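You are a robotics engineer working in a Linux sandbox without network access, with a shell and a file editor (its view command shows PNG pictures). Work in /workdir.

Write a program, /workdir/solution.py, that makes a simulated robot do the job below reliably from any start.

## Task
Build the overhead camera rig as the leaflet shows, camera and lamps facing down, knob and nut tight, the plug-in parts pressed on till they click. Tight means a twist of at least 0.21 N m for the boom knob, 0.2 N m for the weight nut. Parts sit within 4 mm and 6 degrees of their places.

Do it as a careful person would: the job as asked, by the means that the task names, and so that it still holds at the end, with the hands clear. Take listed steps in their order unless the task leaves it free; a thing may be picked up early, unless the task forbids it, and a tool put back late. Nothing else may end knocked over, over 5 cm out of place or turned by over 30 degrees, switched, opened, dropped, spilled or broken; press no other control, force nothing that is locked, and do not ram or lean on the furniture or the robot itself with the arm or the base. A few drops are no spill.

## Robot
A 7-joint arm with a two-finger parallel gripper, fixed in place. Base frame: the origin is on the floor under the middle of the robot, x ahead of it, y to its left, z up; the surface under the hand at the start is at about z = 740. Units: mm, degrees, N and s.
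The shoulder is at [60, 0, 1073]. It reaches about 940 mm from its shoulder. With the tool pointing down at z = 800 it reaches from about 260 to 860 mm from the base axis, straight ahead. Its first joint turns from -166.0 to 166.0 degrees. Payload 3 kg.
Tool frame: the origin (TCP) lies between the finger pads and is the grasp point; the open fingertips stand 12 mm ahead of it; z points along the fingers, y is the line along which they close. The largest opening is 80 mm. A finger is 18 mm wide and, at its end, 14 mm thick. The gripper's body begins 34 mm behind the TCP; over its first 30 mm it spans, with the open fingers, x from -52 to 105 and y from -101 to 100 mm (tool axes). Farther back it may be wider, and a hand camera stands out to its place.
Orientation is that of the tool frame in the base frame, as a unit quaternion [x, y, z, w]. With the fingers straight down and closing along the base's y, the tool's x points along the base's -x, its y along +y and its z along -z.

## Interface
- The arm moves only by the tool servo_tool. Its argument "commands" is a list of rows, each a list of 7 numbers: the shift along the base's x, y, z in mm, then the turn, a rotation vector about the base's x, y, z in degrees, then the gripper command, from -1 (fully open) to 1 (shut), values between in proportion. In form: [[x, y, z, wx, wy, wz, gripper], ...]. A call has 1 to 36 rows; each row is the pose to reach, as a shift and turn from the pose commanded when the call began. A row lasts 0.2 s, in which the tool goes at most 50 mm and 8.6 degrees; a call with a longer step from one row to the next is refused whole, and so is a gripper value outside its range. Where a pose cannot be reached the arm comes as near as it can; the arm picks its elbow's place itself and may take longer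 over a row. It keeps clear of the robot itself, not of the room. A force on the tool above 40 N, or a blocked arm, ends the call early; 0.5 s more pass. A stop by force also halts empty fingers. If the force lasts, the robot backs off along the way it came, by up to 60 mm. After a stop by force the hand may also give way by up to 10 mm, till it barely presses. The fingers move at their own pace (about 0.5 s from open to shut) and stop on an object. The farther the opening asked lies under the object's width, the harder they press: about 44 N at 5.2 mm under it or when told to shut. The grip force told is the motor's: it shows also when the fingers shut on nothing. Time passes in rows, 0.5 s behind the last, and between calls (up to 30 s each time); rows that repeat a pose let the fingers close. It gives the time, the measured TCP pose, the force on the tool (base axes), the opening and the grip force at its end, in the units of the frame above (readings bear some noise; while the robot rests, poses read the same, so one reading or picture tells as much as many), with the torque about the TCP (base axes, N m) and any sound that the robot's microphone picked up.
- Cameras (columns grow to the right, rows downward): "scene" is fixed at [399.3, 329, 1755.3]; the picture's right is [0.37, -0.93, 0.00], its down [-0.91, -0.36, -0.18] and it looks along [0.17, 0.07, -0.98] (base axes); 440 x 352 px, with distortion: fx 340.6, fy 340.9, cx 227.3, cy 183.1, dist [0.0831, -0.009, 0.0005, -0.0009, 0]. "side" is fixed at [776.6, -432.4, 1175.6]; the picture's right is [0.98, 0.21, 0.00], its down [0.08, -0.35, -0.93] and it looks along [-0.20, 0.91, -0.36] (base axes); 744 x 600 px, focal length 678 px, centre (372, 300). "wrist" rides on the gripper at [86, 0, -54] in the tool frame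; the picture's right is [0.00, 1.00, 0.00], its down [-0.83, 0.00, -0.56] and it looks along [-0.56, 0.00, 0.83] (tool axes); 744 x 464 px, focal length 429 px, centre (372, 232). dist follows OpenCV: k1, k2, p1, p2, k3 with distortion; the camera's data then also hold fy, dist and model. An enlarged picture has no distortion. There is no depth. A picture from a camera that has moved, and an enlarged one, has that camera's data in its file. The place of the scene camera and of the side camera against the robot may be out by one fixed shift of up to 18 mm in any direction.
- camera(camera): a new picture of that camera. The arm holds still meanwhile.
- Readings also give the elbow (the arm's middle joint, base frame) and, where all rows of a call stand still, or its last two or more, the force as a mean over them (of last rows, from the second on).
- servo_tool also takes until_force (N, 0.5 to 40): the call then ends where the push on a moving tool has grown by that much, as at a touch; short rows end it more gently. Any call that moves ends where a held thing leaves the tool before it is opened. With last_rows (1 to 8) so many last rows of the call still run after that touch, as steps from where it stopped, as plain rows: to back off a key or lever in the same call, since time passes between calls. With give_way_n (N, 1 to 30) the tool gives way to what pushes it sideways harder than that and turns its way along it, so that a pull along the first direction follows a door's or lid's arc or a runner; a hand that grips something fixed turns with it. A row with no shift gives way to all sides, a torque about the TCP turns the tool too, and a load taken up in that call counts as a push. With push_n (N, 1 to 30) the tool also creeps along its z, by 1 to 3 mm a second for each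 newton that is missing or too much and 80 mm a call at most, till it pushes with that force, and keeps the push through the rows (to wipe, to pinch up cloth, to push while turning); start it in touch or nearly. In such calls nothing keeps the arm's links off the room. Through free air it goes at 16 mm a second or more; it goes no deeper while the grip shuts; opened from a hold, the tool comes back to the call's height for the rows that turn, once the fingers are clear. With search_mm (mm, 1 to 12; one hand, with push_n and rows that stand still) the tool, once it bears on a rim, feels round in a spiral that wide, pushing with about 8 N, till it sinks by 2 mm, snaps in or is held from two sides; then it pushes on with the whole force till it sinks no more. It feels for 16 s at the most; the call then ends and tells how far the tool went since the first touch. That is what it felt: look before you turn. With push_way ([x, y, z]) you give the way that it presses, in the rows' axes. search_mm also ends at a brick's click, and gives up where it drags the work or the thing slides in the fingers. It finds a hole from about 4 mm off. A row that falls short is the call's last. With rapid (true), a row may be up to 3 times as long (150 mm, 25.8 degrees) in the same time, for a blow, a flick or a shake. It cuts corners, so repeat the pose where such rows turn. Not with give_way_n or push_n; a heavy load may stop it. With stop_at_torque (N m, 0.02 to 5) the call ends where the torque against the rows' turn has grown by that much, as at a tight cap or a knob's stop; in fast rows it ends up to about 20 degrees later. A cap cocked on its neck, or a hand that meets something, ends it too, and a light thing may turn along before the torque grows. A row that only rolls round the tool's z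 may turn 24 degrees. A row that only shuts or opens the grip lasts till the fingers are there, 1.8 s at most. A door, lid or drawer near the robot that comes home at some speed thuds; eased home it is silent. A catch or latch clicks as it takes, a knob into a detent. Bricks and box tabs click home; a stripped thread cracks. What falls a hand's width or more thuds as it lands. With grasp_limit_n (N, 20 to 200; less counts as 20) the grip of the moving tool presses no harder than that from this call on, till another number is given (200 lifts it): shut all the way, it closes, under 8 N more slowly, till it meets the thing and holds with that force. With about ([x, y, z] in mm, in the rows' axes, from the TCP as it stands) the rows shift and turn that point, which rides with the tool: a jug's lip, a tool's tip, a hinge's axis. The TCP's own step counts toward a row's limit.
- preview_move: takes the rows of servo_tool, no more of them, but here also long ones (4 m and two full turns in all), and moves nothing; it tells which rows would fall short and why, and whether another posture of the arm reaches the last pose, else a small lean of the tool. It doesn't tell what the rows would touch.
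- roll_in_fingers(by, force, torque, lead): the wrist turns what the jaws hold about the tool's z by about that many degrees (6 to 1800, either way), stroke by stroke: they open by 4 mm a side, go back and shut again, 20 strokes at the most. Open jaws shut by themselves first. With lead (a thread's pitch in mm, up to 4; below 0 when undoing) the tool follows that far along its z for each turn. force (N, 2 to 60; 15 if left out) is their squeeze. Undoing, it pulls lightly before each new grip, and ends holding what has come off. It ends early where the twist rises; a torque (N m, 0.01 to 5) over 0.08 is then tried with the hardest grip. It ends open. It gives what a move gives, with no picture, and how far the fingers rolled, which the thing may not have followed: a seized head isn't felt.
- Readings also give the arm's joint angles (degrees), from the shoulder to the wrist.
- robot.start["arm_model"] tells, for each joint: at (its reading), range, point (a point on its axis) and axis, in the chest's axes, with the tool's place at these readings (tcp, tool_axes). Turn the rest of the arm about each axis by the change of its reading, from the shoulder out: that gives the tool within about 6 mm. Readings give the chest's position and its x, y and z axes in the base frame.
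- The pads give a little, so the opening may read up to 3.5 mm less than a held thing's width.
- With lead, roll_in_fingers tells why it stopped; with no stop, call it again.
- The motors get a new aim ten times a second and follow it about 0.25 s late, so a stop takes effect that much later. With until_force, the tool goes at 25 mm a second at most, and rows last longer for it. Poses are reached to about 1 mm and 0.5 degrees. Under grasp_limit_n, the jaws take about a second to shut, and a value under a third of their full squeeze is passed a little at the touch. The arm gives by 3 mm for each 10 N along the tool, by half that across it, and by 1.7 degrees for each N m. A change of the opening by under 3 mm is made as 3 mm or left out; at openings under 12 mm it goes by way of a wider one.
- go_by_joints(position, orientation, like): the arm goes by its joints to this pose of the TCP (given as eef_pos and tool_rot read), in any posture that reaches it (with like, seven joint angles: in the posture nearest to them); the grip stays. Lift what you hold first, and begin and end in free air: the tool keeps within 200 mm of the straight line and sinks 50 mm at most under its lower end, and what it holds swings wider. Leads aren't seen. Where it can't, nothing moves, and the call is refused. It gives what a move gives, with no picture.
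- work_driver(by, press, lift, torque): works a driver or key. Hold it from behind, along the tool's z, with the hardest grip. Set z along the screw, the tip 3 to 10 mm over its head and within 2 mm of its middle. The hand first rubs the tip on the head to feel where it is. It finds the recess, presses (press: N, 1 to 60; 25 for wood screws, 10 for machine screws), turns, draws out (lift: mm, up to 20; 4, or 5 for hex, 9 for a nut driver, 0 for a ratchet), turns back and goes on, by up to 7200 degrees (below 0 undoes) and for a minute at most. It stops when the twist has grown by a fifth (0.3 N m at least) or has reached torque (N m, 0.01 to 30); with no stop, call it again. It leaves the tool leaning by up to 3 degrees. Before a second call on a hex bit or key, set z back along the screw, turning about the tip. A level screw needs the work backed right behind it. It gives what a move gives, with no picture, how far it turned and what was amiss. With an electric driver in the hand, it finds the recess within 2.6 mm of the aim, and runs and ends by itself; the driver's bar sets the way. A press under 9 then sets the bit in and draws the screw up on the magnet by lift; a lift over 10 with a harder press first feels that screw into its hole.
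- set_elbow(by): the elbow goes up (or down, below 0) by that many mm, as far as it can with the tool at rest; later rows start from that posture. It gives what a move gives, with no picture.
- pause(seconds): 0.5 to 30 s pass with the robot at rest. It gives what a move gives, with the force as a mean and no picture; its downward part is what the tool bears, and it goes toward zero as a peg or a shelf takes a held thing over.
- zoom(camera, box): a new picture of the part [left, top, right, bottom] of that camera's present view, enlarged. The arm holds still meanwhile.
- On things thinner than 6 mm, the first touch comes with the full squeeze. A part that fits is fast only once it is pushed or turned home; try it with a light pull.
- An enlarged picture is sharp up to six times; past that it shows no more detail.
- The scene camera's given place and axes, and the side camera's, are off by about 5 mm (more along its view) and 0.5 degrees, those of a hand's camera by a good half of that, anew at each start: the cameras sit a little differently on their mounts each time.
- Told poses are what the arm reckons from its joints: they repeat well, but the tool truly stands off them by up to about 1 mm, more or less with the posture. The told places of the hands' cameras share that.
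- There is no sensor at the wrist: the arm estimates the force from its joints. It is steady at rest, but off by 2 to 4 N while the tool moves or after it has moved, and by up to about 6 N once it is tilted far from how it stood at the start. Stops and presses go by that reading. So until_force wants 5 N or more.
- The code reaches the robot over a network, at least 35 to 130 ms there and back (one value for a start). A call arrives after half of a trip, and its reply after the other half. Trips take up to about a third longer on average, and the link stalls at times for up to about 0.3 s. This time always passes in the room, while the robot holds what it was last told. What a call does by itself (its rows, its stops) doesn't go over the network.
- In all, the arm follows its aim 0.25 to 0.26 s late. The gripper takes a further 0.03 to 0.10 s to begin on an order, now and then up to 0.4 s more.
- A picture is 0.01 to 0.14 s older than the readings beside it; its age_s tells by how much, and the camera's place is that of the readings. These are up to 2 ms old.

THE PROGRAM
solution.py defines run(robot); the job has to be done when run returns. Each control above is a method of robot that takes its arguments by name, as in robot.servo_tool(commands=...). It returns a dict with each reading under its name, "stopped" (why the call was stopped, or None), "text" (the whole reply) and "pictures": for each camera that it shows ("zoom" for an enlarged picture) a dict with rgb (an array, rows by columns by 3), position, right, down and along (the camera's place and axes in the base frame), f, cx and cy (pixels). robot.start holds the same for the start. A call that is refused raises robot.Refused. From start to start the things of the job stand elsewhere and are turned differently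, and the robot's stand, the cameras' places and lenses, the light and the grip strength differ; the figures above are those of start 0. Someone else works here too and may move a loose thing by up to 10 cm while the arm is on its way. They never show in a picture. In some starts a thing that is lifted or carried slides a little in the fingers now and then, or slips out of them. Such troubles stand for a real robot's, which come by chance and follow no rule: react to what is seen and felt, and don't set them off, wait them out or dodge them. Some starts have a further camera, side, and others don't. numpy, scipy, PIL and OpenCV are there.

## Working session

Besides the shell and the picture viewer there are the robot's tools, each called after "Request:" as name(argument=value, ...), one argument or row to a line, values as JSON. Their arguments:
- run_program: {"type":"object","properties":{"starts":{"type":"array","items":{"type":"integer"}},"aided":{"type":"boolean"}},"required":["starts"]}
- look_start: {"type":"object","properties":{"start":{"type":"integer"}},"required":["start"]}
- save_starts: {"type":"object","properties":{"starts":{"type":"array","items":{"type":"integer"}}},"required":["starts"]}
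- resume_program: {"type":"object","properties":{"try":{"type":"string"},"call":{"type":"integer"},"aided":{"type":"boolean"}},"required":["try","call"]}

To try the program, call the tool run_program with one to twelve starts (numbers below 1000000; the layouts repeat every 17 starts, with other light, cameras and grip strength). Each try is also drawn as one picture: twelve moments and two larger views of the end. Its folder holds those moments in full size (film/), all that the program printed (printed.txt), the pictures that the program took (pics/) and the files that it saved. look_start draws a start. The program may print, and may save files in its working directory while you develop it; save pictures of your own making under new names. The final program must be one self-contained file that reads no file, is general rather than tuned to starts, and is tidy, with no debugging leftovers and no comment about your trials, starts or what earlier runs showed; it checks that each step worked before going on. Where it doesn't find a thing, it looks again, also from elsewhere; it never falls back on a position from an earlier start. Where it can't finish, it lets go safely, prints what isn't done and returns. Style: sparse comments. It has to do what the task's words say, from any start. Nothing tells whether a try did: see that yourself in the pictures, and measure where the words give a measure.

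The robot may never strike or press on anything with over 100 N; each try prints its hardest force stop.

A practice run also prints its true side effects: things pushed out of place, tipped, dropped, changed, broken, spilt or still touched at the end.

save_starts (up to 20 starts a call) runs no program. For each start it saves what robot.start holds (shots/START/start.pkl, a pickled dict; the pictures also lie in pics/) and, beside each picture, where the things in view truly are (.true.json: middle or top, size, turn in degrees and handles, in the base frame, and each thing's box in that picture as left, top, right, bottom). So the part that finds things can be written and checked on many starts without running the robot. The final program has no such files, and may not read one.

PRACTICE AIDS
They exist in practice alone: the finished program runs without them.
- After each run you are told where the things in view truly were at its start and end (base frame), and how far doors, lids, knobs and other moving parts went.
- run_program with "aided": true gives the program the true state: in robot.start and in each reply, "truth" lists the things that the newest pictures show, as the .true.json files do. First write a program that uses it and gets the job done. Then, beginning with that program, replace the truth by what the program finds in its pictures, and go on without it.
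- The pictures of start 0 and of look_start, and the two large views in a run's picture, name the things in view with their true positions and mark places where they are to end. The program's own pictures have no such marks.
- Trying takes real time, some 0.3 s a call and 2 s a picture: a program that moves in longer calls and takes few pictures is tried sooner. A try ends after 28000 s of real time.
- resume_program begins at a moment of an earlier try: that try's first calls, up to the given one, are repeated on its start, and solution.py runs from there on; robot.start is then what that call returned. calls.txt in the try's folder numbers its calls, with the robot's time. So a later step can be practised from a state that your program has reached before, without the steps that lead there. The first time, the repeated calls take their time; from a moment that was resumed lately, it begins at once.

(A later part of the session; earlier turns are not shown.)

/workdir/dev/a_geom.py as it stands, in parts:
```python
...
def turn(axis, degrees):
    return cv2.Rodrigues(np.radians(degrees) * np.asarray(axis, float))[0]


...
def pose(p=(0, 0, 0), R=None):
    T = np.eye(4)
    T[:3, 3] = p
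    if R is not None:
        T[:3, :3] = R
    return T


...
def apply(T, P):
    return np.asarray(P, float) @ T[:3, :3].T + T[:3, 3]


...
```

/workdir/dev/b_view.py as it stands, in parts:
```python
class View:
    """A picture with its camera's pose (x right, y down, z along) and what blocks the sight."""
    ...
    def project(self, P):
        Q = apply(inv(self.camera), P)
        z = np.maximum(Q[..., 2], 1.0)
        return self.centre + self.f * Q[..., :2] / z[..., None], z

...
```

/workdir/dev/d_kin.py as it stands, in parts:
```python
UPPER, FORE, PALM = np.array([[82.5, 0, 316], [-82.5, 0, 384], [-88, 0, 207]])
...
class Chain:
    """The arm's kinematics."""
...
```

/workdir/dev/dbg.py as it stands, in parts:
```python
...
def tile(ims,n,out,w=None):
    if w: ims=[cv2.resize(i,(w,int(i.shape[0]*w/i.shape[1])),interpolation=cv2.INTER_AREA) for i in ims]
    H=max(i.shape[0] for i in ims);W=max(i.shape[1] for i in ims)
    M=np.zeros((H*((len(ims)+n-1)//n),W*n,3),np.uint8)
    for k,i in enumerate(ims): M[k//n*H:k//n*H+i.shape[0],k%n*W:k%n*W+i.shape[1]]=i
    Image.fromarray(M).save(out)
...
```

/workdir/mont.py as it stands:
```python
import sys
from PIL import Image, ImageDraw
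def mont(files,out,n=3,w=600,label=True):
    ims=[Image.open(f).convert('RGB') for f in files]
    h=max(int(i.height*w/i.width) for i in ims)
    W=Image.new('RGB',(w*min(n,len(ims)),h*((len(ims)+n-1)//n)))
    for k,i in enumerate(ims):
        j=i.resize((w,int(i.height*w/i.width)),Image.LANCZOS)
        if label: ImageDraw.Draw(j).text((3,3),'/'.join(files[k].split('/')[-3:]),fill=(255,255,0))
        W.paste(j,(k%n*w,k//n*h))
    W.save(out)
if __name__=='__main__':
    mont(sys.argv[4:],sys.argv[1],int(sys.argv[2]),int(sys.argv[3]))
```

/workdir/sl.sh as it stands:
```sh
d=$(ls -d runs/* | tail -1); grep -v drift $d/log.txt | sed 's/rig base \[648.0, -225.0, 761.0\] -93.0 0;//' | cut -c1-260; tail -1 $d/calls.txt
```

```bash
cd /workdir; sh sl.sh | sed 's/M=\[[^]]*\]//; s/ff=[0-9.]*//; s/stopped in row.*/STOP/' | cut -c1-200 | sed -n '/camera hover/,$p'
```

```text
camera hover want [ 640.9 -359.8  953. ] t=706.4 p=[641.0, -360.2, 986.9] F=[-0.06, 0.17, -1.34]  op=42.5   
   boom arm [645.0, -267.0, 953.0] -94.0 0; small camera [641.0, -360.0, 972.0] 87.0 0
 touch t=709.1 p=[640.2, -360.5, 961.3] F=[-0.3, 0.7, 0.9]  op=42.5  STOP
  down t=710.4 p=[640.3, -360.4, 960.7] F=[-2.29, 0.38, 4.57]  op=42.5   
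  down t=711.6 p=[640.1, -359.7, 955.0] F=[-1.11, -0.35, 0.63]  op=42.5   
  down t=712.9 p=[640.5, -360.2, 953.8] F=[-2.18, 0.93, 2.02]  op=42.5   
  down t=714.1 p=[640.4, -360.4, 953.6] F=[-2.05, 1.07, 6.55]  op=42.5   
  down t=715.4 p=[640.5, -360.5, 953.5] F=[-3.63, 0.32, 11.64]  op=42.5   
  down t=716.6 p=[640.8, -360.6, 953.3] F=[-4.64, 0.8, 16.69]  op=42.5   
  down t=717.9 p=[641.3, -360.7, 953.3] F=[-2.86, -0.11, 21.01]  op=42.5   
  down t=719.2 p=[641.6, -361.2, 952.9] F=[-3.86, -0.43, 26.02]  op=42.5   
  rig base [648.0, -226.0, 761.0] -92.0 0; boom arm [645.0, -269.0, 953.0] -93.0 0; small camera [641.0, -361.0, 938.0] 88.0 0
  rig base [647.0, -226.0, 761.0] -92.0 0; boom arm [645.0, -268.0, 953.0] -92.0 0; small camera [642.0, -360.0, 939.0] 87.0 0
camera battery shut t=745.2 p=[516.9, -164.8, 758.9] F=[0.21, 1.07, 0.71]  op=23.0   
 lifted t=747.7 p=[516.9, -164.7, 859.2] F=[-0.18, 2.33, -1.62]  op=23.0   
  rig base [647.0, -226.0, 761.0] -92.0 0; camera battery [517.0, -164.0, 850.0] 37.0 0
battery hover want [ 640.9 -359.8  973. ] t=753.4 p=[641.2, -359.8, 991.5] F=[0.55, 1.01, -0.9]  op=23.0   
  rig base [647.0, -226.0, 761.0] -92.0 0; boom arm [645.0, -268.0, 953.0] -92.0 0; small camera [642.0, -360.0, 939.0] 87.0 0; camera battery [641.0, -359.0, 982.0] 87.0 0
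 touch t=755.6 p=[641.3, -360.3, 975.2] F=[0.1, 1.1, 1.9]  op=23.0  STOP
  down t=756.8 p=[640.5, -360.3, 974.9] F=[1.79, -0.85, 4.23]  op=23.0   
  down t=758.1 p=[640.9, -360.4, 974.7] F=[0.42, -1.46, 7.55]  op=23.0   
  down t=759.3 p=[641.3, -360.5, 974.8] F=[-0.23, -0.87, 10.75]  op=23.0   
  down t=760.6 p=[641.1, -360.5, 974.7] F=[1.28, -0.2, 12.29]  op=23.0   
  down t=761.9 p=[641.2, -360.5, 974.5] F=[0.31, -1.1, 15.47]  op=23.0   
  down t=763.1 p=[641.3, -360.6, 974.3] F=[-0.78, -0.53, 18.54]  op=23.0   
  down t=764.4 p=[640.9, -360.9, 973.2] F=[-1.56, -0.17, 20.61]  op=23.0   {'heard': 'snap'}
  rig base [647.0, -226.0, 761.0] -92.0 0; boom arm [645.0, -268.0, 953.0] -92.0 0; small camera [641.0, -361.0, 938.0] 87.0 0; camera battery [641.0, -361.0, 964.0] 87.0 0
  rig base [647.0, -226.0, 761.0] -92.0 0; boom arm [645.0, -268.0, 953.0] -92.0 0; small camera [641.0, -360.0, 939.0] 87.0 0; camera battery [641.0, -360.0, 965.0] 87.0 0
puck lamp shut t=788.5 p=[778.0, 65.0, 768.9] F=[0.2, 0.54, 0.49]  op=38.9   
 lifted t=790.9 p=[778.0, 64.8, 868.9] F=[0.66, 0.5, 0.4]  op=38.9   
  rig base [647.0, -226.0, 761.0] -92.0 0; puck lamp [778.0, 65.0, 855.0] 2.0 0; puck lamp [790.0, -139.0, 755.0] -42.0 0
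lamp1 hover want [ 702.8 -363.1  952. ] t=799.0 p=[703.0, -363.2, 977.7] F=[0.52, 0.87, -0.27]  op=38.9   
  rig base [647.0, -226.0, 761.0] -92.0 0; boom arm [645.0, -268.0, 953.0] -92.0 0; puck lamp [703.0, -363.0, 964.0] 19.0 0; puck lamp [790.0, -139.0, 755.0] -42.0 0
 touch t=801.8 p=[703.4, -363.2, 951.9] F=[2.1, 0.7, 1.2]  op=38.9  STOP
  down t=803.2 p=[703.3, -363.3, 951.8] F=[1.44, 1.26, 5.17]  op=38.9   
  down t=804.5 p=[703.5, -363.3, 951.7] F=[-1.32, 3.29, 9.14]  op=38.9   
  down t=805.7 p=[703.6, -363.5, 951.5] F=[-0.92, 1.4, 13.51]  op=38.9   
  down t=807.0 p=[703.7, -363.9, 951.1] F=[0.31, 0.86, 16.43]  op=38.9   
  down t=808.2 p=[704.2, -364.7, 950.7] F=[0.67, -0.39, 20.14]  op=38.9   
  down t=809.5 p=[704.5, -365.3, 950.0] F=[1.61, -1.59, 23.36]  op=38.9   
  down t=810.7 p=[705.1, -366.0, 949.3] F=[2.45, -2.89, 27.43]  op=38.9   
  rig base [647.0, -226.0, 762.0] -92.0 1; boom arm [647.0, -271.0, 953.0] -92.0 1; puck lamp [705.0, -366.0, 936.0] 19.0 1; puck lamp [790.0, -139.0, 755.0] -42.0 0
  rig base [647.0, -226.0, 761.0] -91.0 0; boom arm [645.0, -268.0, 953.0] -92.0 0; puck lamp [704.0, -364.0, 938.0] 19.0 0; puck lamp [790.0, -139.0, 755.0] -42.0 0
LINE t=836.0 p=[791.0, -138.3, 795.3] F=[0.7, 0.7, -0.8]  op=63.7  STOP
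puck lamp shut t=837.6 p=[791.3, -137.9, 795.6] F=[0.77, 0.68, -0.78]  op=0.0   {'stops so far': 1}
 lifted t=840.0 p=[791.3, -137.7, 895.5] F=[0.28, 1.01, -0.43]  op=0.0   {'stops so far': 1}
  rig base [647.0, -225.0, 761.0] -91.0 0; puck lamp [705.0, -363.0, 938.0] 20.0 0; puck lamp [790.0, -139.0, 755.0] -42.0 0
lamp-1 hover want [ 579.  -356.6  952. ] t=847.2 p=[578.6, -357.0, 978.3] F=[0.68, 0.56, -0.44]  op=0.0   {'stops so far': 1}
  rig base [647.0, -225.0, 761.0] -91.0 0; boom arm [645.0, -268.0, 953.0] -92.0 0; puck lamp [705.0, -363.0, 938.0] 20.0 0; puck lamp [790.0, -139.0, 755.0] -42.0 0
 touch t=850.0 p=[578.9, -357.0, 948.8] F=[2.0, 0.3, 1.5]  op=0.0  STOP
  down t=851.2 p=[579.3, -357.4, 948.3] F=[0.91, -0.16, 4.99]  op=0.0   {'stops so far': 1}
  down t=852.5 p=[579.1, -357.4, 948.2] F=[0.5, -0.93, 8.91]  op=0.0   {'stops so far': 1}
  down t=853.7 p=[579.2, -357.2, 940.8] F=[2.93, -1.22, 2.73]  op=0.0   {'stops so far': 1}
  down t=855.0 p=[579.3, -357.4, 937.1] F=[1.74, -1.18, 0.43]  op=0.0   {'stops so far': 1}
  down t=856.2 p=[578.9, -357.1, 934.2] F=[1.53, -2.4, 1.81]  op=0.0   {'stops so far': 1}
  down t=857.5 p=[579.5, -356.9, 931.3] F=[1.99, -2.29, 2.14]  op=0.0   {'stops so far': 1}
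  down t=858.8 p=[579.5, -357.5, 930.6] F=[2.17, -1.28, 6.01]  op=0.0   {'stops so far': 1}
  down t=860.0 p=[579.6, -357.7, 930.4] F=[1.77, -0.85, 9.65]  op=0.0   {'stops so far': 1}
  down t=861.3 p=[579.6, -358.0, 929.6] F=[1.43, -0.34, 14.67]  op=0.0   {'stops so far': 1}
  down t=862.5 p=[579.7, -358.2, 929.3] F=[0.56, -1.03, 19.96]  op=0.0   {'stops so far': 1}
  down t=863.8 p=[579.7, -358.3, 929.1] F=[0.12, -0.69, 23.61]  op=0.0   {'stops so far': 1}
  rig base [647.0, -225.0, 761.0] -91.0 0; boom arm [645.0, -268.0, 953.0] -92.0 0; puck lamp [703.0, -364.0, 938.0] 20.0 0; puck lamp [790.0, -139.0, 755.0] -42.0 0
  rig base [635.0, -243.0, 768.0] -91.0 7; boom arm [646.0, -263.0, 964.0] -92.0 8; puck lamp [703.0, -360.0, 956.0] 19.0 8; puck lamp [790.0, -139.0, 755.0] -42.0 0
mic ends t=899.8 p=[775.0, -441.5, 757.3] F=[3.58, 1.44, 0.11]  op=46.8   {'stops so far': 1}
LINE t=941.7 p=[452.1, -100.1, 771.3] F=[1.8, 2.0, -0.5]  op=43.9  STOP
shut t=943.1 p=[452.0, -100.2, 772.4] F=[1.57, 1.24, 0.77]  op=0.0   {'stops so far': '2, the hardest at 44 N'}
lifted t=944.6 p=[451.6, -100.0, 892.3] F=[2.9, 0.6, 0.2]  op=0.0   {'stops so far': '2, the hardest at 44 N'}
[[   0.7   -0.1   -0.7  651.2]
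 [  -0.    -1.     0.  -287.3]
 [  -0.7    0.    -0.7  961. ]
 [   0.     0.     0.     1. ]]
mic hover want [ 638.3 -286.6  961. ] t=957.3 p=[637.7, -286.8, 982.7] F=[2.17, 1.22, -0.45]  op=0.0   {'stops so far': '2, the hardest at 44 N'}
  rig base [572.0, -482.0, 805.0] -111.0 58; boom arm [608.0, -663.0, 874.0] -113.0 58; plug-in microphone [448.0, -101.0, 750.0] -169.0 90
 touch t=959.7 p=[637.9, -286.6, 954.5] F=[3.1, 0.6, -0.4]  op=0.0   {'stops so far': '2, the hardest at 44 N'}
  down t=960.9 p=[637.9, -286.5, 951.6] F=[1.56, 0.6, -0.19]  op=0.0   {'stops so far': '2, the hardest at 44 N'}
  down t=962.2 p=[637.7, -286.3, 948.9] F=[2.66, 1.74, -0.74]  op=0.0   {'stops so far': '2, the hardest at 44 N'}
  down t=963.5 p=[637.7, -286.4, 945.7] F=[1.03, 1.74, 0.25]  op=0.0   {'stops so far': '2, the hardest at 44 N'}
  down t=964.7 p=[637.7, -286.3, 942.8] F=[2.6, 0.32, 0.04]  op=0.0   {'stops so far': '2, the hardest at 44 N'}
  down t=966.0 p=[637.7, -286.3, 940.3] F=[2.72, -0.59, -0.26]  op=0.0   {'stops so far': '2, the hardest at 44 N'}
  down t=967.2 p=[638.6, -286.5, 936.8] F=[2.58, 1.19, -0.55]  op=0.0   {'stops so far': '2, the hardest at 44 N'}
  down t=968.5 p=[638.6, -286.7, 933.5] F=[2.34, 1.91, 0.65]  op=0.0   {'stops so far': '2, the hardest at 44 N'}
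  down t=969.8 p=[638.5, -286.6, 931.0] F=[1.59, 1.26, 1.15]  op=0.0   {'stops so far': '2, the hardest at 44 N'}
  down t=971.0 p=[638.7, -286.5, 927.9] F=[2.49, 1.87, 0.87]  op=0.0   {'stops so far': '2, the hardest at 44 N'}
  down t=972.2 p=[638.5, -286.5, 924.7] F=[2.69, 2.13, 0.06]  op=0.0   {'stops so far': '2, the hardest at 44 N'}
  down t=973.5 p=[638.5, -286.4, 922.1] F=[1.43, 1.25, -0.46]  op=0.0   {'stops so far': '2, the hardest at 44 N'}
  down t=974.8 p=[638.3, -286.5, 918.8] F=[1.61, 1.08, -0.44]  op=0.0   {'stops so far': '2, the hardest at 44 N'}
  down t=976.0 p=[638.7, -286.4, 915.9] F=[2.32, 2.01, 0.23]  op=0.0   {'stops so far': '2, the hardest at 44 N'}
  down t=977.3 p=[638.5, -286.5, 912.4] F=[2.66, 0.88, 0.27]  op=0.0   {'stops so far': '2, the hardest at 44 N'}
  rig base [572.0, -482.0, 805.0] -111.0 58; boom arm [608.0, -663.0, 874.0] -113.0 58; plug-in microphone [448.0, -101.0, 750.0] -169.0 90
  rig base [572.0, -482.0, 805.0] -111.0 58; boom arm [608.0, -663.0, 874.0] -113.0 58; plug-in microphone [448.0, -101.0, 750.0] -169.0 90
LINE t=1006.3 p=[577.3, -529.5, 861.8] F=[1.8, 1.9, 0.3]  op=51.8  STOP
LINE t=1007.5 p=[575.1, -530.0, 828.8] F=[2.5, 3.2, 1.3]  op=52.2  STOP
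foam windshield shut t=1009.0 p=[573.5, -531.0, 828.6] F=[0.4, 3.49, 2.05]  op=33.8   {'stops so far': '4, the hardest at 77 N'}
 lifted t=1012.2 p=[574.4, -531.0, 928.3] F=[1.62, 0.9, -25.61]  op=32.0   {'stops so far': '4, the hardest at 77 N'}
  rig base [563.0, -488.0, 900.0] -83.0 55; foam windshield [570.0, -531.0, 755.0] -4.0 0
wind hover want [ 644.8 -286.9  985. ] t=1018.3 p=[643.7, -287.9, 1015.5] F=[1.62, 1.09, -26.21]  op=32.0   {'stops so far': '4, the hardest at 77 N'}
  rig base [634.0, -244.0, 988.0] -88.0 57; boom arm [670.0, -423.0, 1059.0] -90.0 57; plug-in microphone [448.0, -101.0, 750.0] -169.0 90; foam windshield [570.0, -531.0, 755.0] -4.0 0
 touch t=1021.2 p=[643.4, -288.2, 978.6] F=[-0.1, 2.0, -26.0]  op=32.0   {'stops so far': '4, the hardest at 77 N'}
  down t=1022.5 p=[643.2, -288.1, 975.4] F=[1.16, 1.09, -24.89]  op=32.0   {'stops so far': '4, the hardest at 77 N'}
  down t=1023.7 p=[643.7, -288.4, 972.7] F=[0.6, 1.52, -25.04]  op=32.0   {'stops so far': '4, the hardest at 77 N'}
  down t=1025.0 p=[643.7, -288.4, 970.3] F=[0.76, 0.22, -25.33]  op=32.0   {'stops so far': '4, the hardest at 77 N'}
  down t=1026.3 p=[643.9, -288.6, 966.7] F=[0.68, 0.53, -25.58]  op=32.0   {'stops so far': '4, the hardest at 77 N'}
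  down t=1027.5 p=[643.8, -288.3, 963.9] F=[0.31, 1.12, -25.28]  op=32.0   {'stops so far': '4, the hardest at 77 N'}
  down t=1028.8 p=[643.4, -288.3, 960.9] F=[0.71, 0.09, -24.8]  op=32.0   {'stops so far': '4, the hardest at 77 N'}
  down t=1030.0 p=[643.6, -288.1, 957.9] F=[1.5, 0.8, -25.77]  op=32.0   {'stops so far': '4, the hardest at 77 N'}
  down t=1031.3 p=[643.7, -288.2, 955.5] F=[0.94, 1.54, -25.54]  op=32.0   {'stops so far': '4, the hardest at 77 N'}
  down t=1032.5 p=[643.5, -288.5, 951.7] F=[1.19, 1.87, -25.5]  op=32.0   {'stops so far': '4, the hardest at 77 N'}
  down t=1033.8 p=[643.9, -288.3, 948.8] F=[1.26, 0.88, -24.62]  op=32.0   {'stops so far': '4, the hardest at 77 N'}
  down t=1035.0 p=[643.8, -288.3, 946.1] F=[0.86, 1.31, -24.8]  op=32.0   {'stops so far': '4, the hardest at 77 N'}
  down t=1036.3 p=[643.8, -288.3, 942.8] F=[1.09, 1.8, -25.22]  op=32.0   {'stops so far': '4, the hardest at 77 N'}
  down t=1037.5 p=[643.7, -288.3, 940.2] F=[1.02, 0.37, -25.43]  op=32.0   {'stops so far': '4, the hardest at 77 N'}
  down t=1038.8 p=[644.0, -288.2, 937.6] F=[1.1, 1.57, -24.92]  op=32.0   {'stops so far': '4, the hardest at 77 N'}
  rig base [634.0, -244.0, 910.0] -88.0 56; boom arm [670.0, -424.0, 981.0] -90.0 57; plug-in microphone [448.0, -101.0, 750.0] -169.0 90; foam windshield [570.0, -531.0, 755.0] -4.0 0
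  rig base [629.0, -247.0, 805.0] -85.0 60; boom arm [686.0, -425.0, 866.0] -88.0 60; plug-in microphone [448.0, -101.0, 750.0] -169.0 90; foam windshield [570.0, -531.0, 755.0] -4.0 0
tip hover want [ 640.9 -359.8  986. ] t=1051.4 p=[641.4, -359.8, 999.9] F=[1.35, 0.95, -0.58]  op=0.0   {'stops so far': '4, the hardest at 77 N'}
  rig base [629.0, -247.0, 805.0] -85.0 60; boom arm [686.0, -425.0, 866.0] -88.0 60; boom knob [685.0, -404.0, 902.0] -80.0 60; weight nut [691.0, -387.0, 974.0] 164.0 60; camera battery [692.0, -483
 touch t=1053.4 p=[641.6, -359.8, 979.8] F=[1.4, 1.5, 0.4]  op=0.0   {'stops so far': '4, the hardest at 77 N'}
  down t=1054.7 p=[641.2, -359.6, 977.5] F=[1.4, 0.22, -0.33]  op=0.0   {'stops so far': '4, the hardest at 77 N'}
  down t=1055.9 p=[641.1, -359.6, 974.2] F=[1.24, 0.9, 0.49]  op=0.0   {'stops so far': '4, the hardest at 77 N'}
  down t=1057.2 p=[641.3, -359.7, 970.9] F=[2.5, 1.73, 0.67]  op=0.0   {'stops so far': '4, the hardest at 77 N'}
  down t=1058.5 p=[641.1, -359.8, 967.5] F=[1.09, 1.57, 0.21]  op=0.0   {'stops so far': '4, the hardest at 77 N'}
  down t=1059.8 p=[641.3, -359.9, 965.3] F=[1.49, 1.02, -0.43]  op=0.0   {'stops so far': '4, the hardest at 77 N'}
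  down t=1061.0 p=[641.3, -359.9, 961.8] F=[0.47, 1.27, -0.68]  op=0.0   {'stops so far': '4, the hardest at 77 N'}
  down t=1062.3 p=[641.4, -359.8, 958.6] F=[1.63, -0.25, 0.6]  op=0.0   {'stops so far': '4, the hardest at 77 N'}
  down t=1063.5 p=[641.5, -360.0, 955.9] F=[1.39, 0.22, 1.23]  op=0.0   {'stops so far': '4, the hardest at 77 N'}
  down t=1064.8 p=[641.4, -359.9, 953.1] F=[0.51, 0.51, 0.05]  op=0.0   {'stops so far': '4, the hardest at 77 N'}
  down t=1066.0 p=[641.5, -360.0, 949.9] F=[1.2, 0.97, 0.48]  op=0.0   {'stops so far': '4, the hardest at 77 N'}
  down t=1067.3 p=[641.2, -360.0, 947.1] F=[0.55, 0.67, 0.7]  op=0.0   {'stops so far': '4, the hardest at 77 N'}
  down t=1068.5 p=[641.5, -359.9, 944.1] F=[0.42, 0.91, 0.09]  op=0.0   {'stops so far': '4, the hardest at 77 N'}
  down t=1069.8 p=[641.6, -360.0, 941.8] F=[-0.5, 1.29, 2.16]  op=0.0   {'stops so far': '4, the hardest at 77 N'}
  down t=1071.0 p=[641.8, -360.2, 941.4] F=[-0.2, 0.19, 7.09]  op=0.0   {'stops so far': '4, the hardest at 77 N'}
  rig base [629.0, -247.0, 805.0] -85.0 60; boom arm [686.0, -425.0, 866.0] -87.0 60; boom knob [685.0, -404.0, 902.0] -80.0 60; weight nut [690.0, -387.0, 974.0] 164.0 60; camera battery [692.0, -483
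rest t=1085.1 p=[648.0, -224.9, 959.6] F=[0.48, -0.14, 0.47]  op=0.0   {'stops so far': '4, the hardest at 77 N'}
tw -1.9 [-0.03, -0.08, -0.02] 
tw -3.9 [-0.02, -0.06, 0.01] 
tw -5.8 [-0.08, 0.17, -0.08] 
tw -7.7 [0.03, 0.09, -0.09] 
  rig base [629.0, -247.0, 805.0] -85.0 60; boom arm [686.0, -425.0, 866.0] -88.0 60; boom knob [685.0, -404.0, 902.0] -80.0 60; weight nut [690.0, -387.0, 974.0] 164.0 60; camera battery [692.0, -483
tw -10.1 [-0.16, -0.01, -0.05] 
tw -11.8 [-0.15, 0.16, -0.13] 
tw -13.8 [-0.17, 0.21, -0.03] 
tw -15.7 [-0.08, 0.15, -0.08] 
  rig base [629.0, -247.0, 805.0] -85.0 60; boom arm [686.0, -425.0, 866.0] -88.0 60; boom knob [685.0, -404.0, 902.0] -80.0 60; weight nut [690.0, -387.0, 974.0] 164.0 60; camera battery [692.0, -483
tw -18.1 [-0.05, 0.16, 0.01] 
tw -19.8 [0.03, 0.07, -0.11] 
tw -21.9 [-0.08, 0.19, -0.17] 
tw -23.8 [-0.08, 0.21, -0.09] 
  rig base [629.0, -247.0, 805.0] -85.0 60; boom arm [686.0, -425.0, 866.0] -88.0 60; boom knob [685.0, -404.0, 902.0] -80.0 60; weight nut [690.0, -387.0, 974.0] 164.0 60; camera battery [692.0, -483
tw -25.8 [-0.08, 0.04, -0.05] 
tw -28.1 [-0.11, 0.15, 0.02] 
tw -30.1 [-0.04, 0.12, 0.0] 
tw -32.0 [0.04, 0.01, 0.0] 
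  rig base [629.0, -247.0, 805.0] -85.0 60; boom arm [686.0, -425.0, 866.0] -88.0 60; boom knob [685.0, -404.0, 902.0] -80.0 60; weight nut [690.0, -387.0, 974.0] 164.0 60; camera battery [692.0, -483
  rig base [629.0, -247.0, 805.0] -85.0 60; boom arm [686.0, -425.0, 866.0] -88.0 60; boom knob [685.0, -404.0, 902.0] -80.0 60; weight nut [690.0, -387.0, 974.0] 164.0 60; camera battery [692.0, -483
550 1112.5 s camera
```

```bash
cd /workdir
ls runs/006_start10/*.png | xargs -n1 basename | tr '\n' ' '; ls runs/017_start27/*.png | xargs -n1 basename | tr '\n' ' '
```

```text
boomA_a.png boomA_b.png boomA_s.png boomA_t.png boomB_a.png boomB_b.png boomB_s.png boomB_t.png boomC_a.png boomC_b.png boomC_s.png boomC_t.png boom_arm_a.png boom_arm_b.png boom_arm_s.png boom_arm_t.png boom_knob_a.png boom_knob_b.png boom_knob_s.png boom_knob_t.png camera_battery_a.png camera_battery_b.png camera_battery_s.png camera_battery_t.png counterweight_a.png counterweight_b.png counterweight_s.png counterweight_t.png film.png foam_windshield_a.png foam_windshield_b.png foam_windshield_s.png foam_windshield_t.png plug-in_microphone_a.png plug-in_microphone_b.png plug-in_microphone_s.png puck_lamp_a.png puck_lamp_b.png puck_lamp_s.png rig_base_a.png rig_base_b.png rig_base_s.png rig_base_t.png small_camera_a.png small_camera_b.png small_camera_s.png small_camera_t.png thick_pole_a.png thick_pole_b.png thick_pole_s.png thick_pole_t.png thin_pole_a.png thin_pole_b.png thin_pole_s.png weight_nut_a.png weight_nut_b.png weight_nut_s.png weight_nut_t.png battery_after.png battery_hover.png battery_in.png camera battery_held0.png camera battery_held1.png camera_after.png camera_hover.png camera_in.png film.png foam windshield_held0.png foam windshield_held1.png knob0.png knob_after.png lamp-1_after.png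 lamp-1_hover.png lamp-1_in.png lamp1_after.png lamp1_hover.png lamp1_in.png mic_after.png mic_ends.png mic_hover.png mic_in.png nut0.png nut_after.png puck lamp_held0.png puck lamp_held1.png small camera_held0.png small camera_held1.png tip_hover.png tip_in.png tw.png wind_after.png wind_hover.png wind_in.png 
```

```bash
cd /workdir; d=runs/006_start10; e=runs/017_start27; python3 mont.py pics/m.png 4 480 $d/{boom_knob_a,weight_nut_a,camera_battery_a,foam_windshield_a,plug-in_microphone_a,puck_lamp_a,small_camera_a,thin_pole_a}.png runs/007_start18/fing60.png $e/{camera_hover,battery_hover,lamp1_hover}.png runs/015_start27/{boom_hover,knob_hover,weight0_hover,nut_hover}.png
```

```text
(no output)
```

View /workdir/pics/m.png

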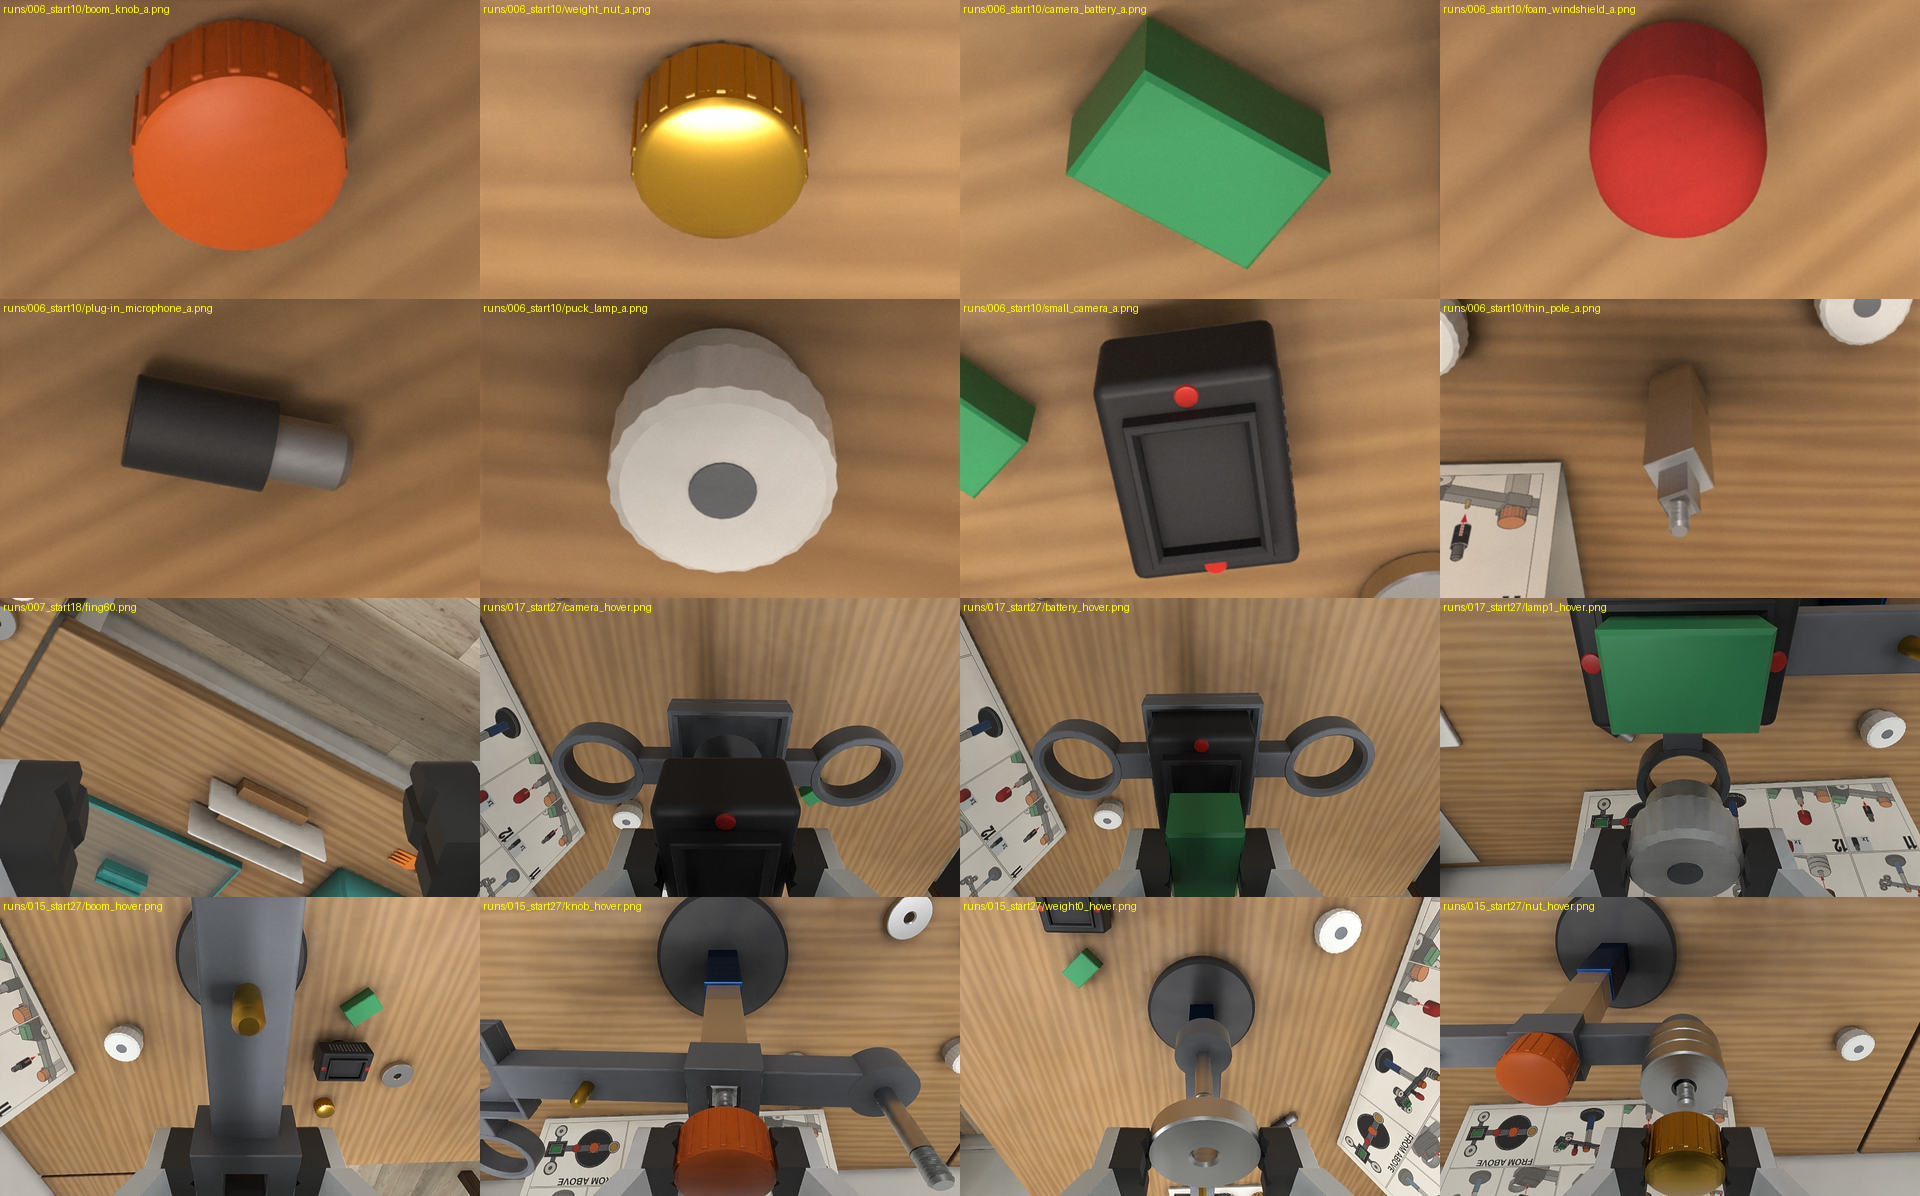

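```bash
cd /workdir; cat > dev/t7.py <<'E'
import pickle,glob
for f in('a_geom','b_view','c_parts','d_kin','dbg'): exec(open(f'dev/{f}.py').read())
ims=[]
def frames(c,q):
    r=[turn(axis,a) for axis,a in zip((Z,Y,Z,Y,Z,Y,Z),q)]
    upper=r[0]@r[1]@r[2]; fore=upper@r[3]; W=c.shoulder+upper@UPPER+fore@FORE
    return pose(W,fore@r[4]),pose(W,fore@r[4]@r[5])
for s in (0,2,9,12):
    st=pickle.load(open(f'shots/{s}/start.pkl','rb')); c=Chain(st)
    for cam in ('side','scene'):
        if cam not in st['pictures']: continue
        p=st['pictures'][cam]; v=View(p,pose(p['position'],np.c_[p['right'],p['down'],p['along']]))
        F,P=frames(c,st['joint angles']); im=v.rgb.copy()
        for T,pts,col in((F,[(0,70,0,58),(0,75,-80,45),(0,40,-160,55),(0,0,-240,65)],(255,0,0)),(F,[(0,-70,0,58)],(0,0,255)),(P,[(0,0,0,58),(-88,0,0,58),(-88,0,60,50)],(0,255,0))):
            for x in pts:
                uv,z=v.project(apply(T,[x[:3]])); cv2.circle(im,tuple(uv[0].astype(int)),int(x[3]*v.f/z[0]),col,1)
        ims.append(cv2.resize(im,(620,500)))
tile(ims[:6],3,'pics/m.png')
E
python3 dev/t7.py; ls runs/016_start27/film | head -20
```

```text
00_0s.png
01_24s.png
02_53s.png
03_79s.png
04_103s.png
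05_130s.png
06_162s.png
07_261s.png
08_382s.png
09_527s.png
10_689s.png
11_801s.png
```

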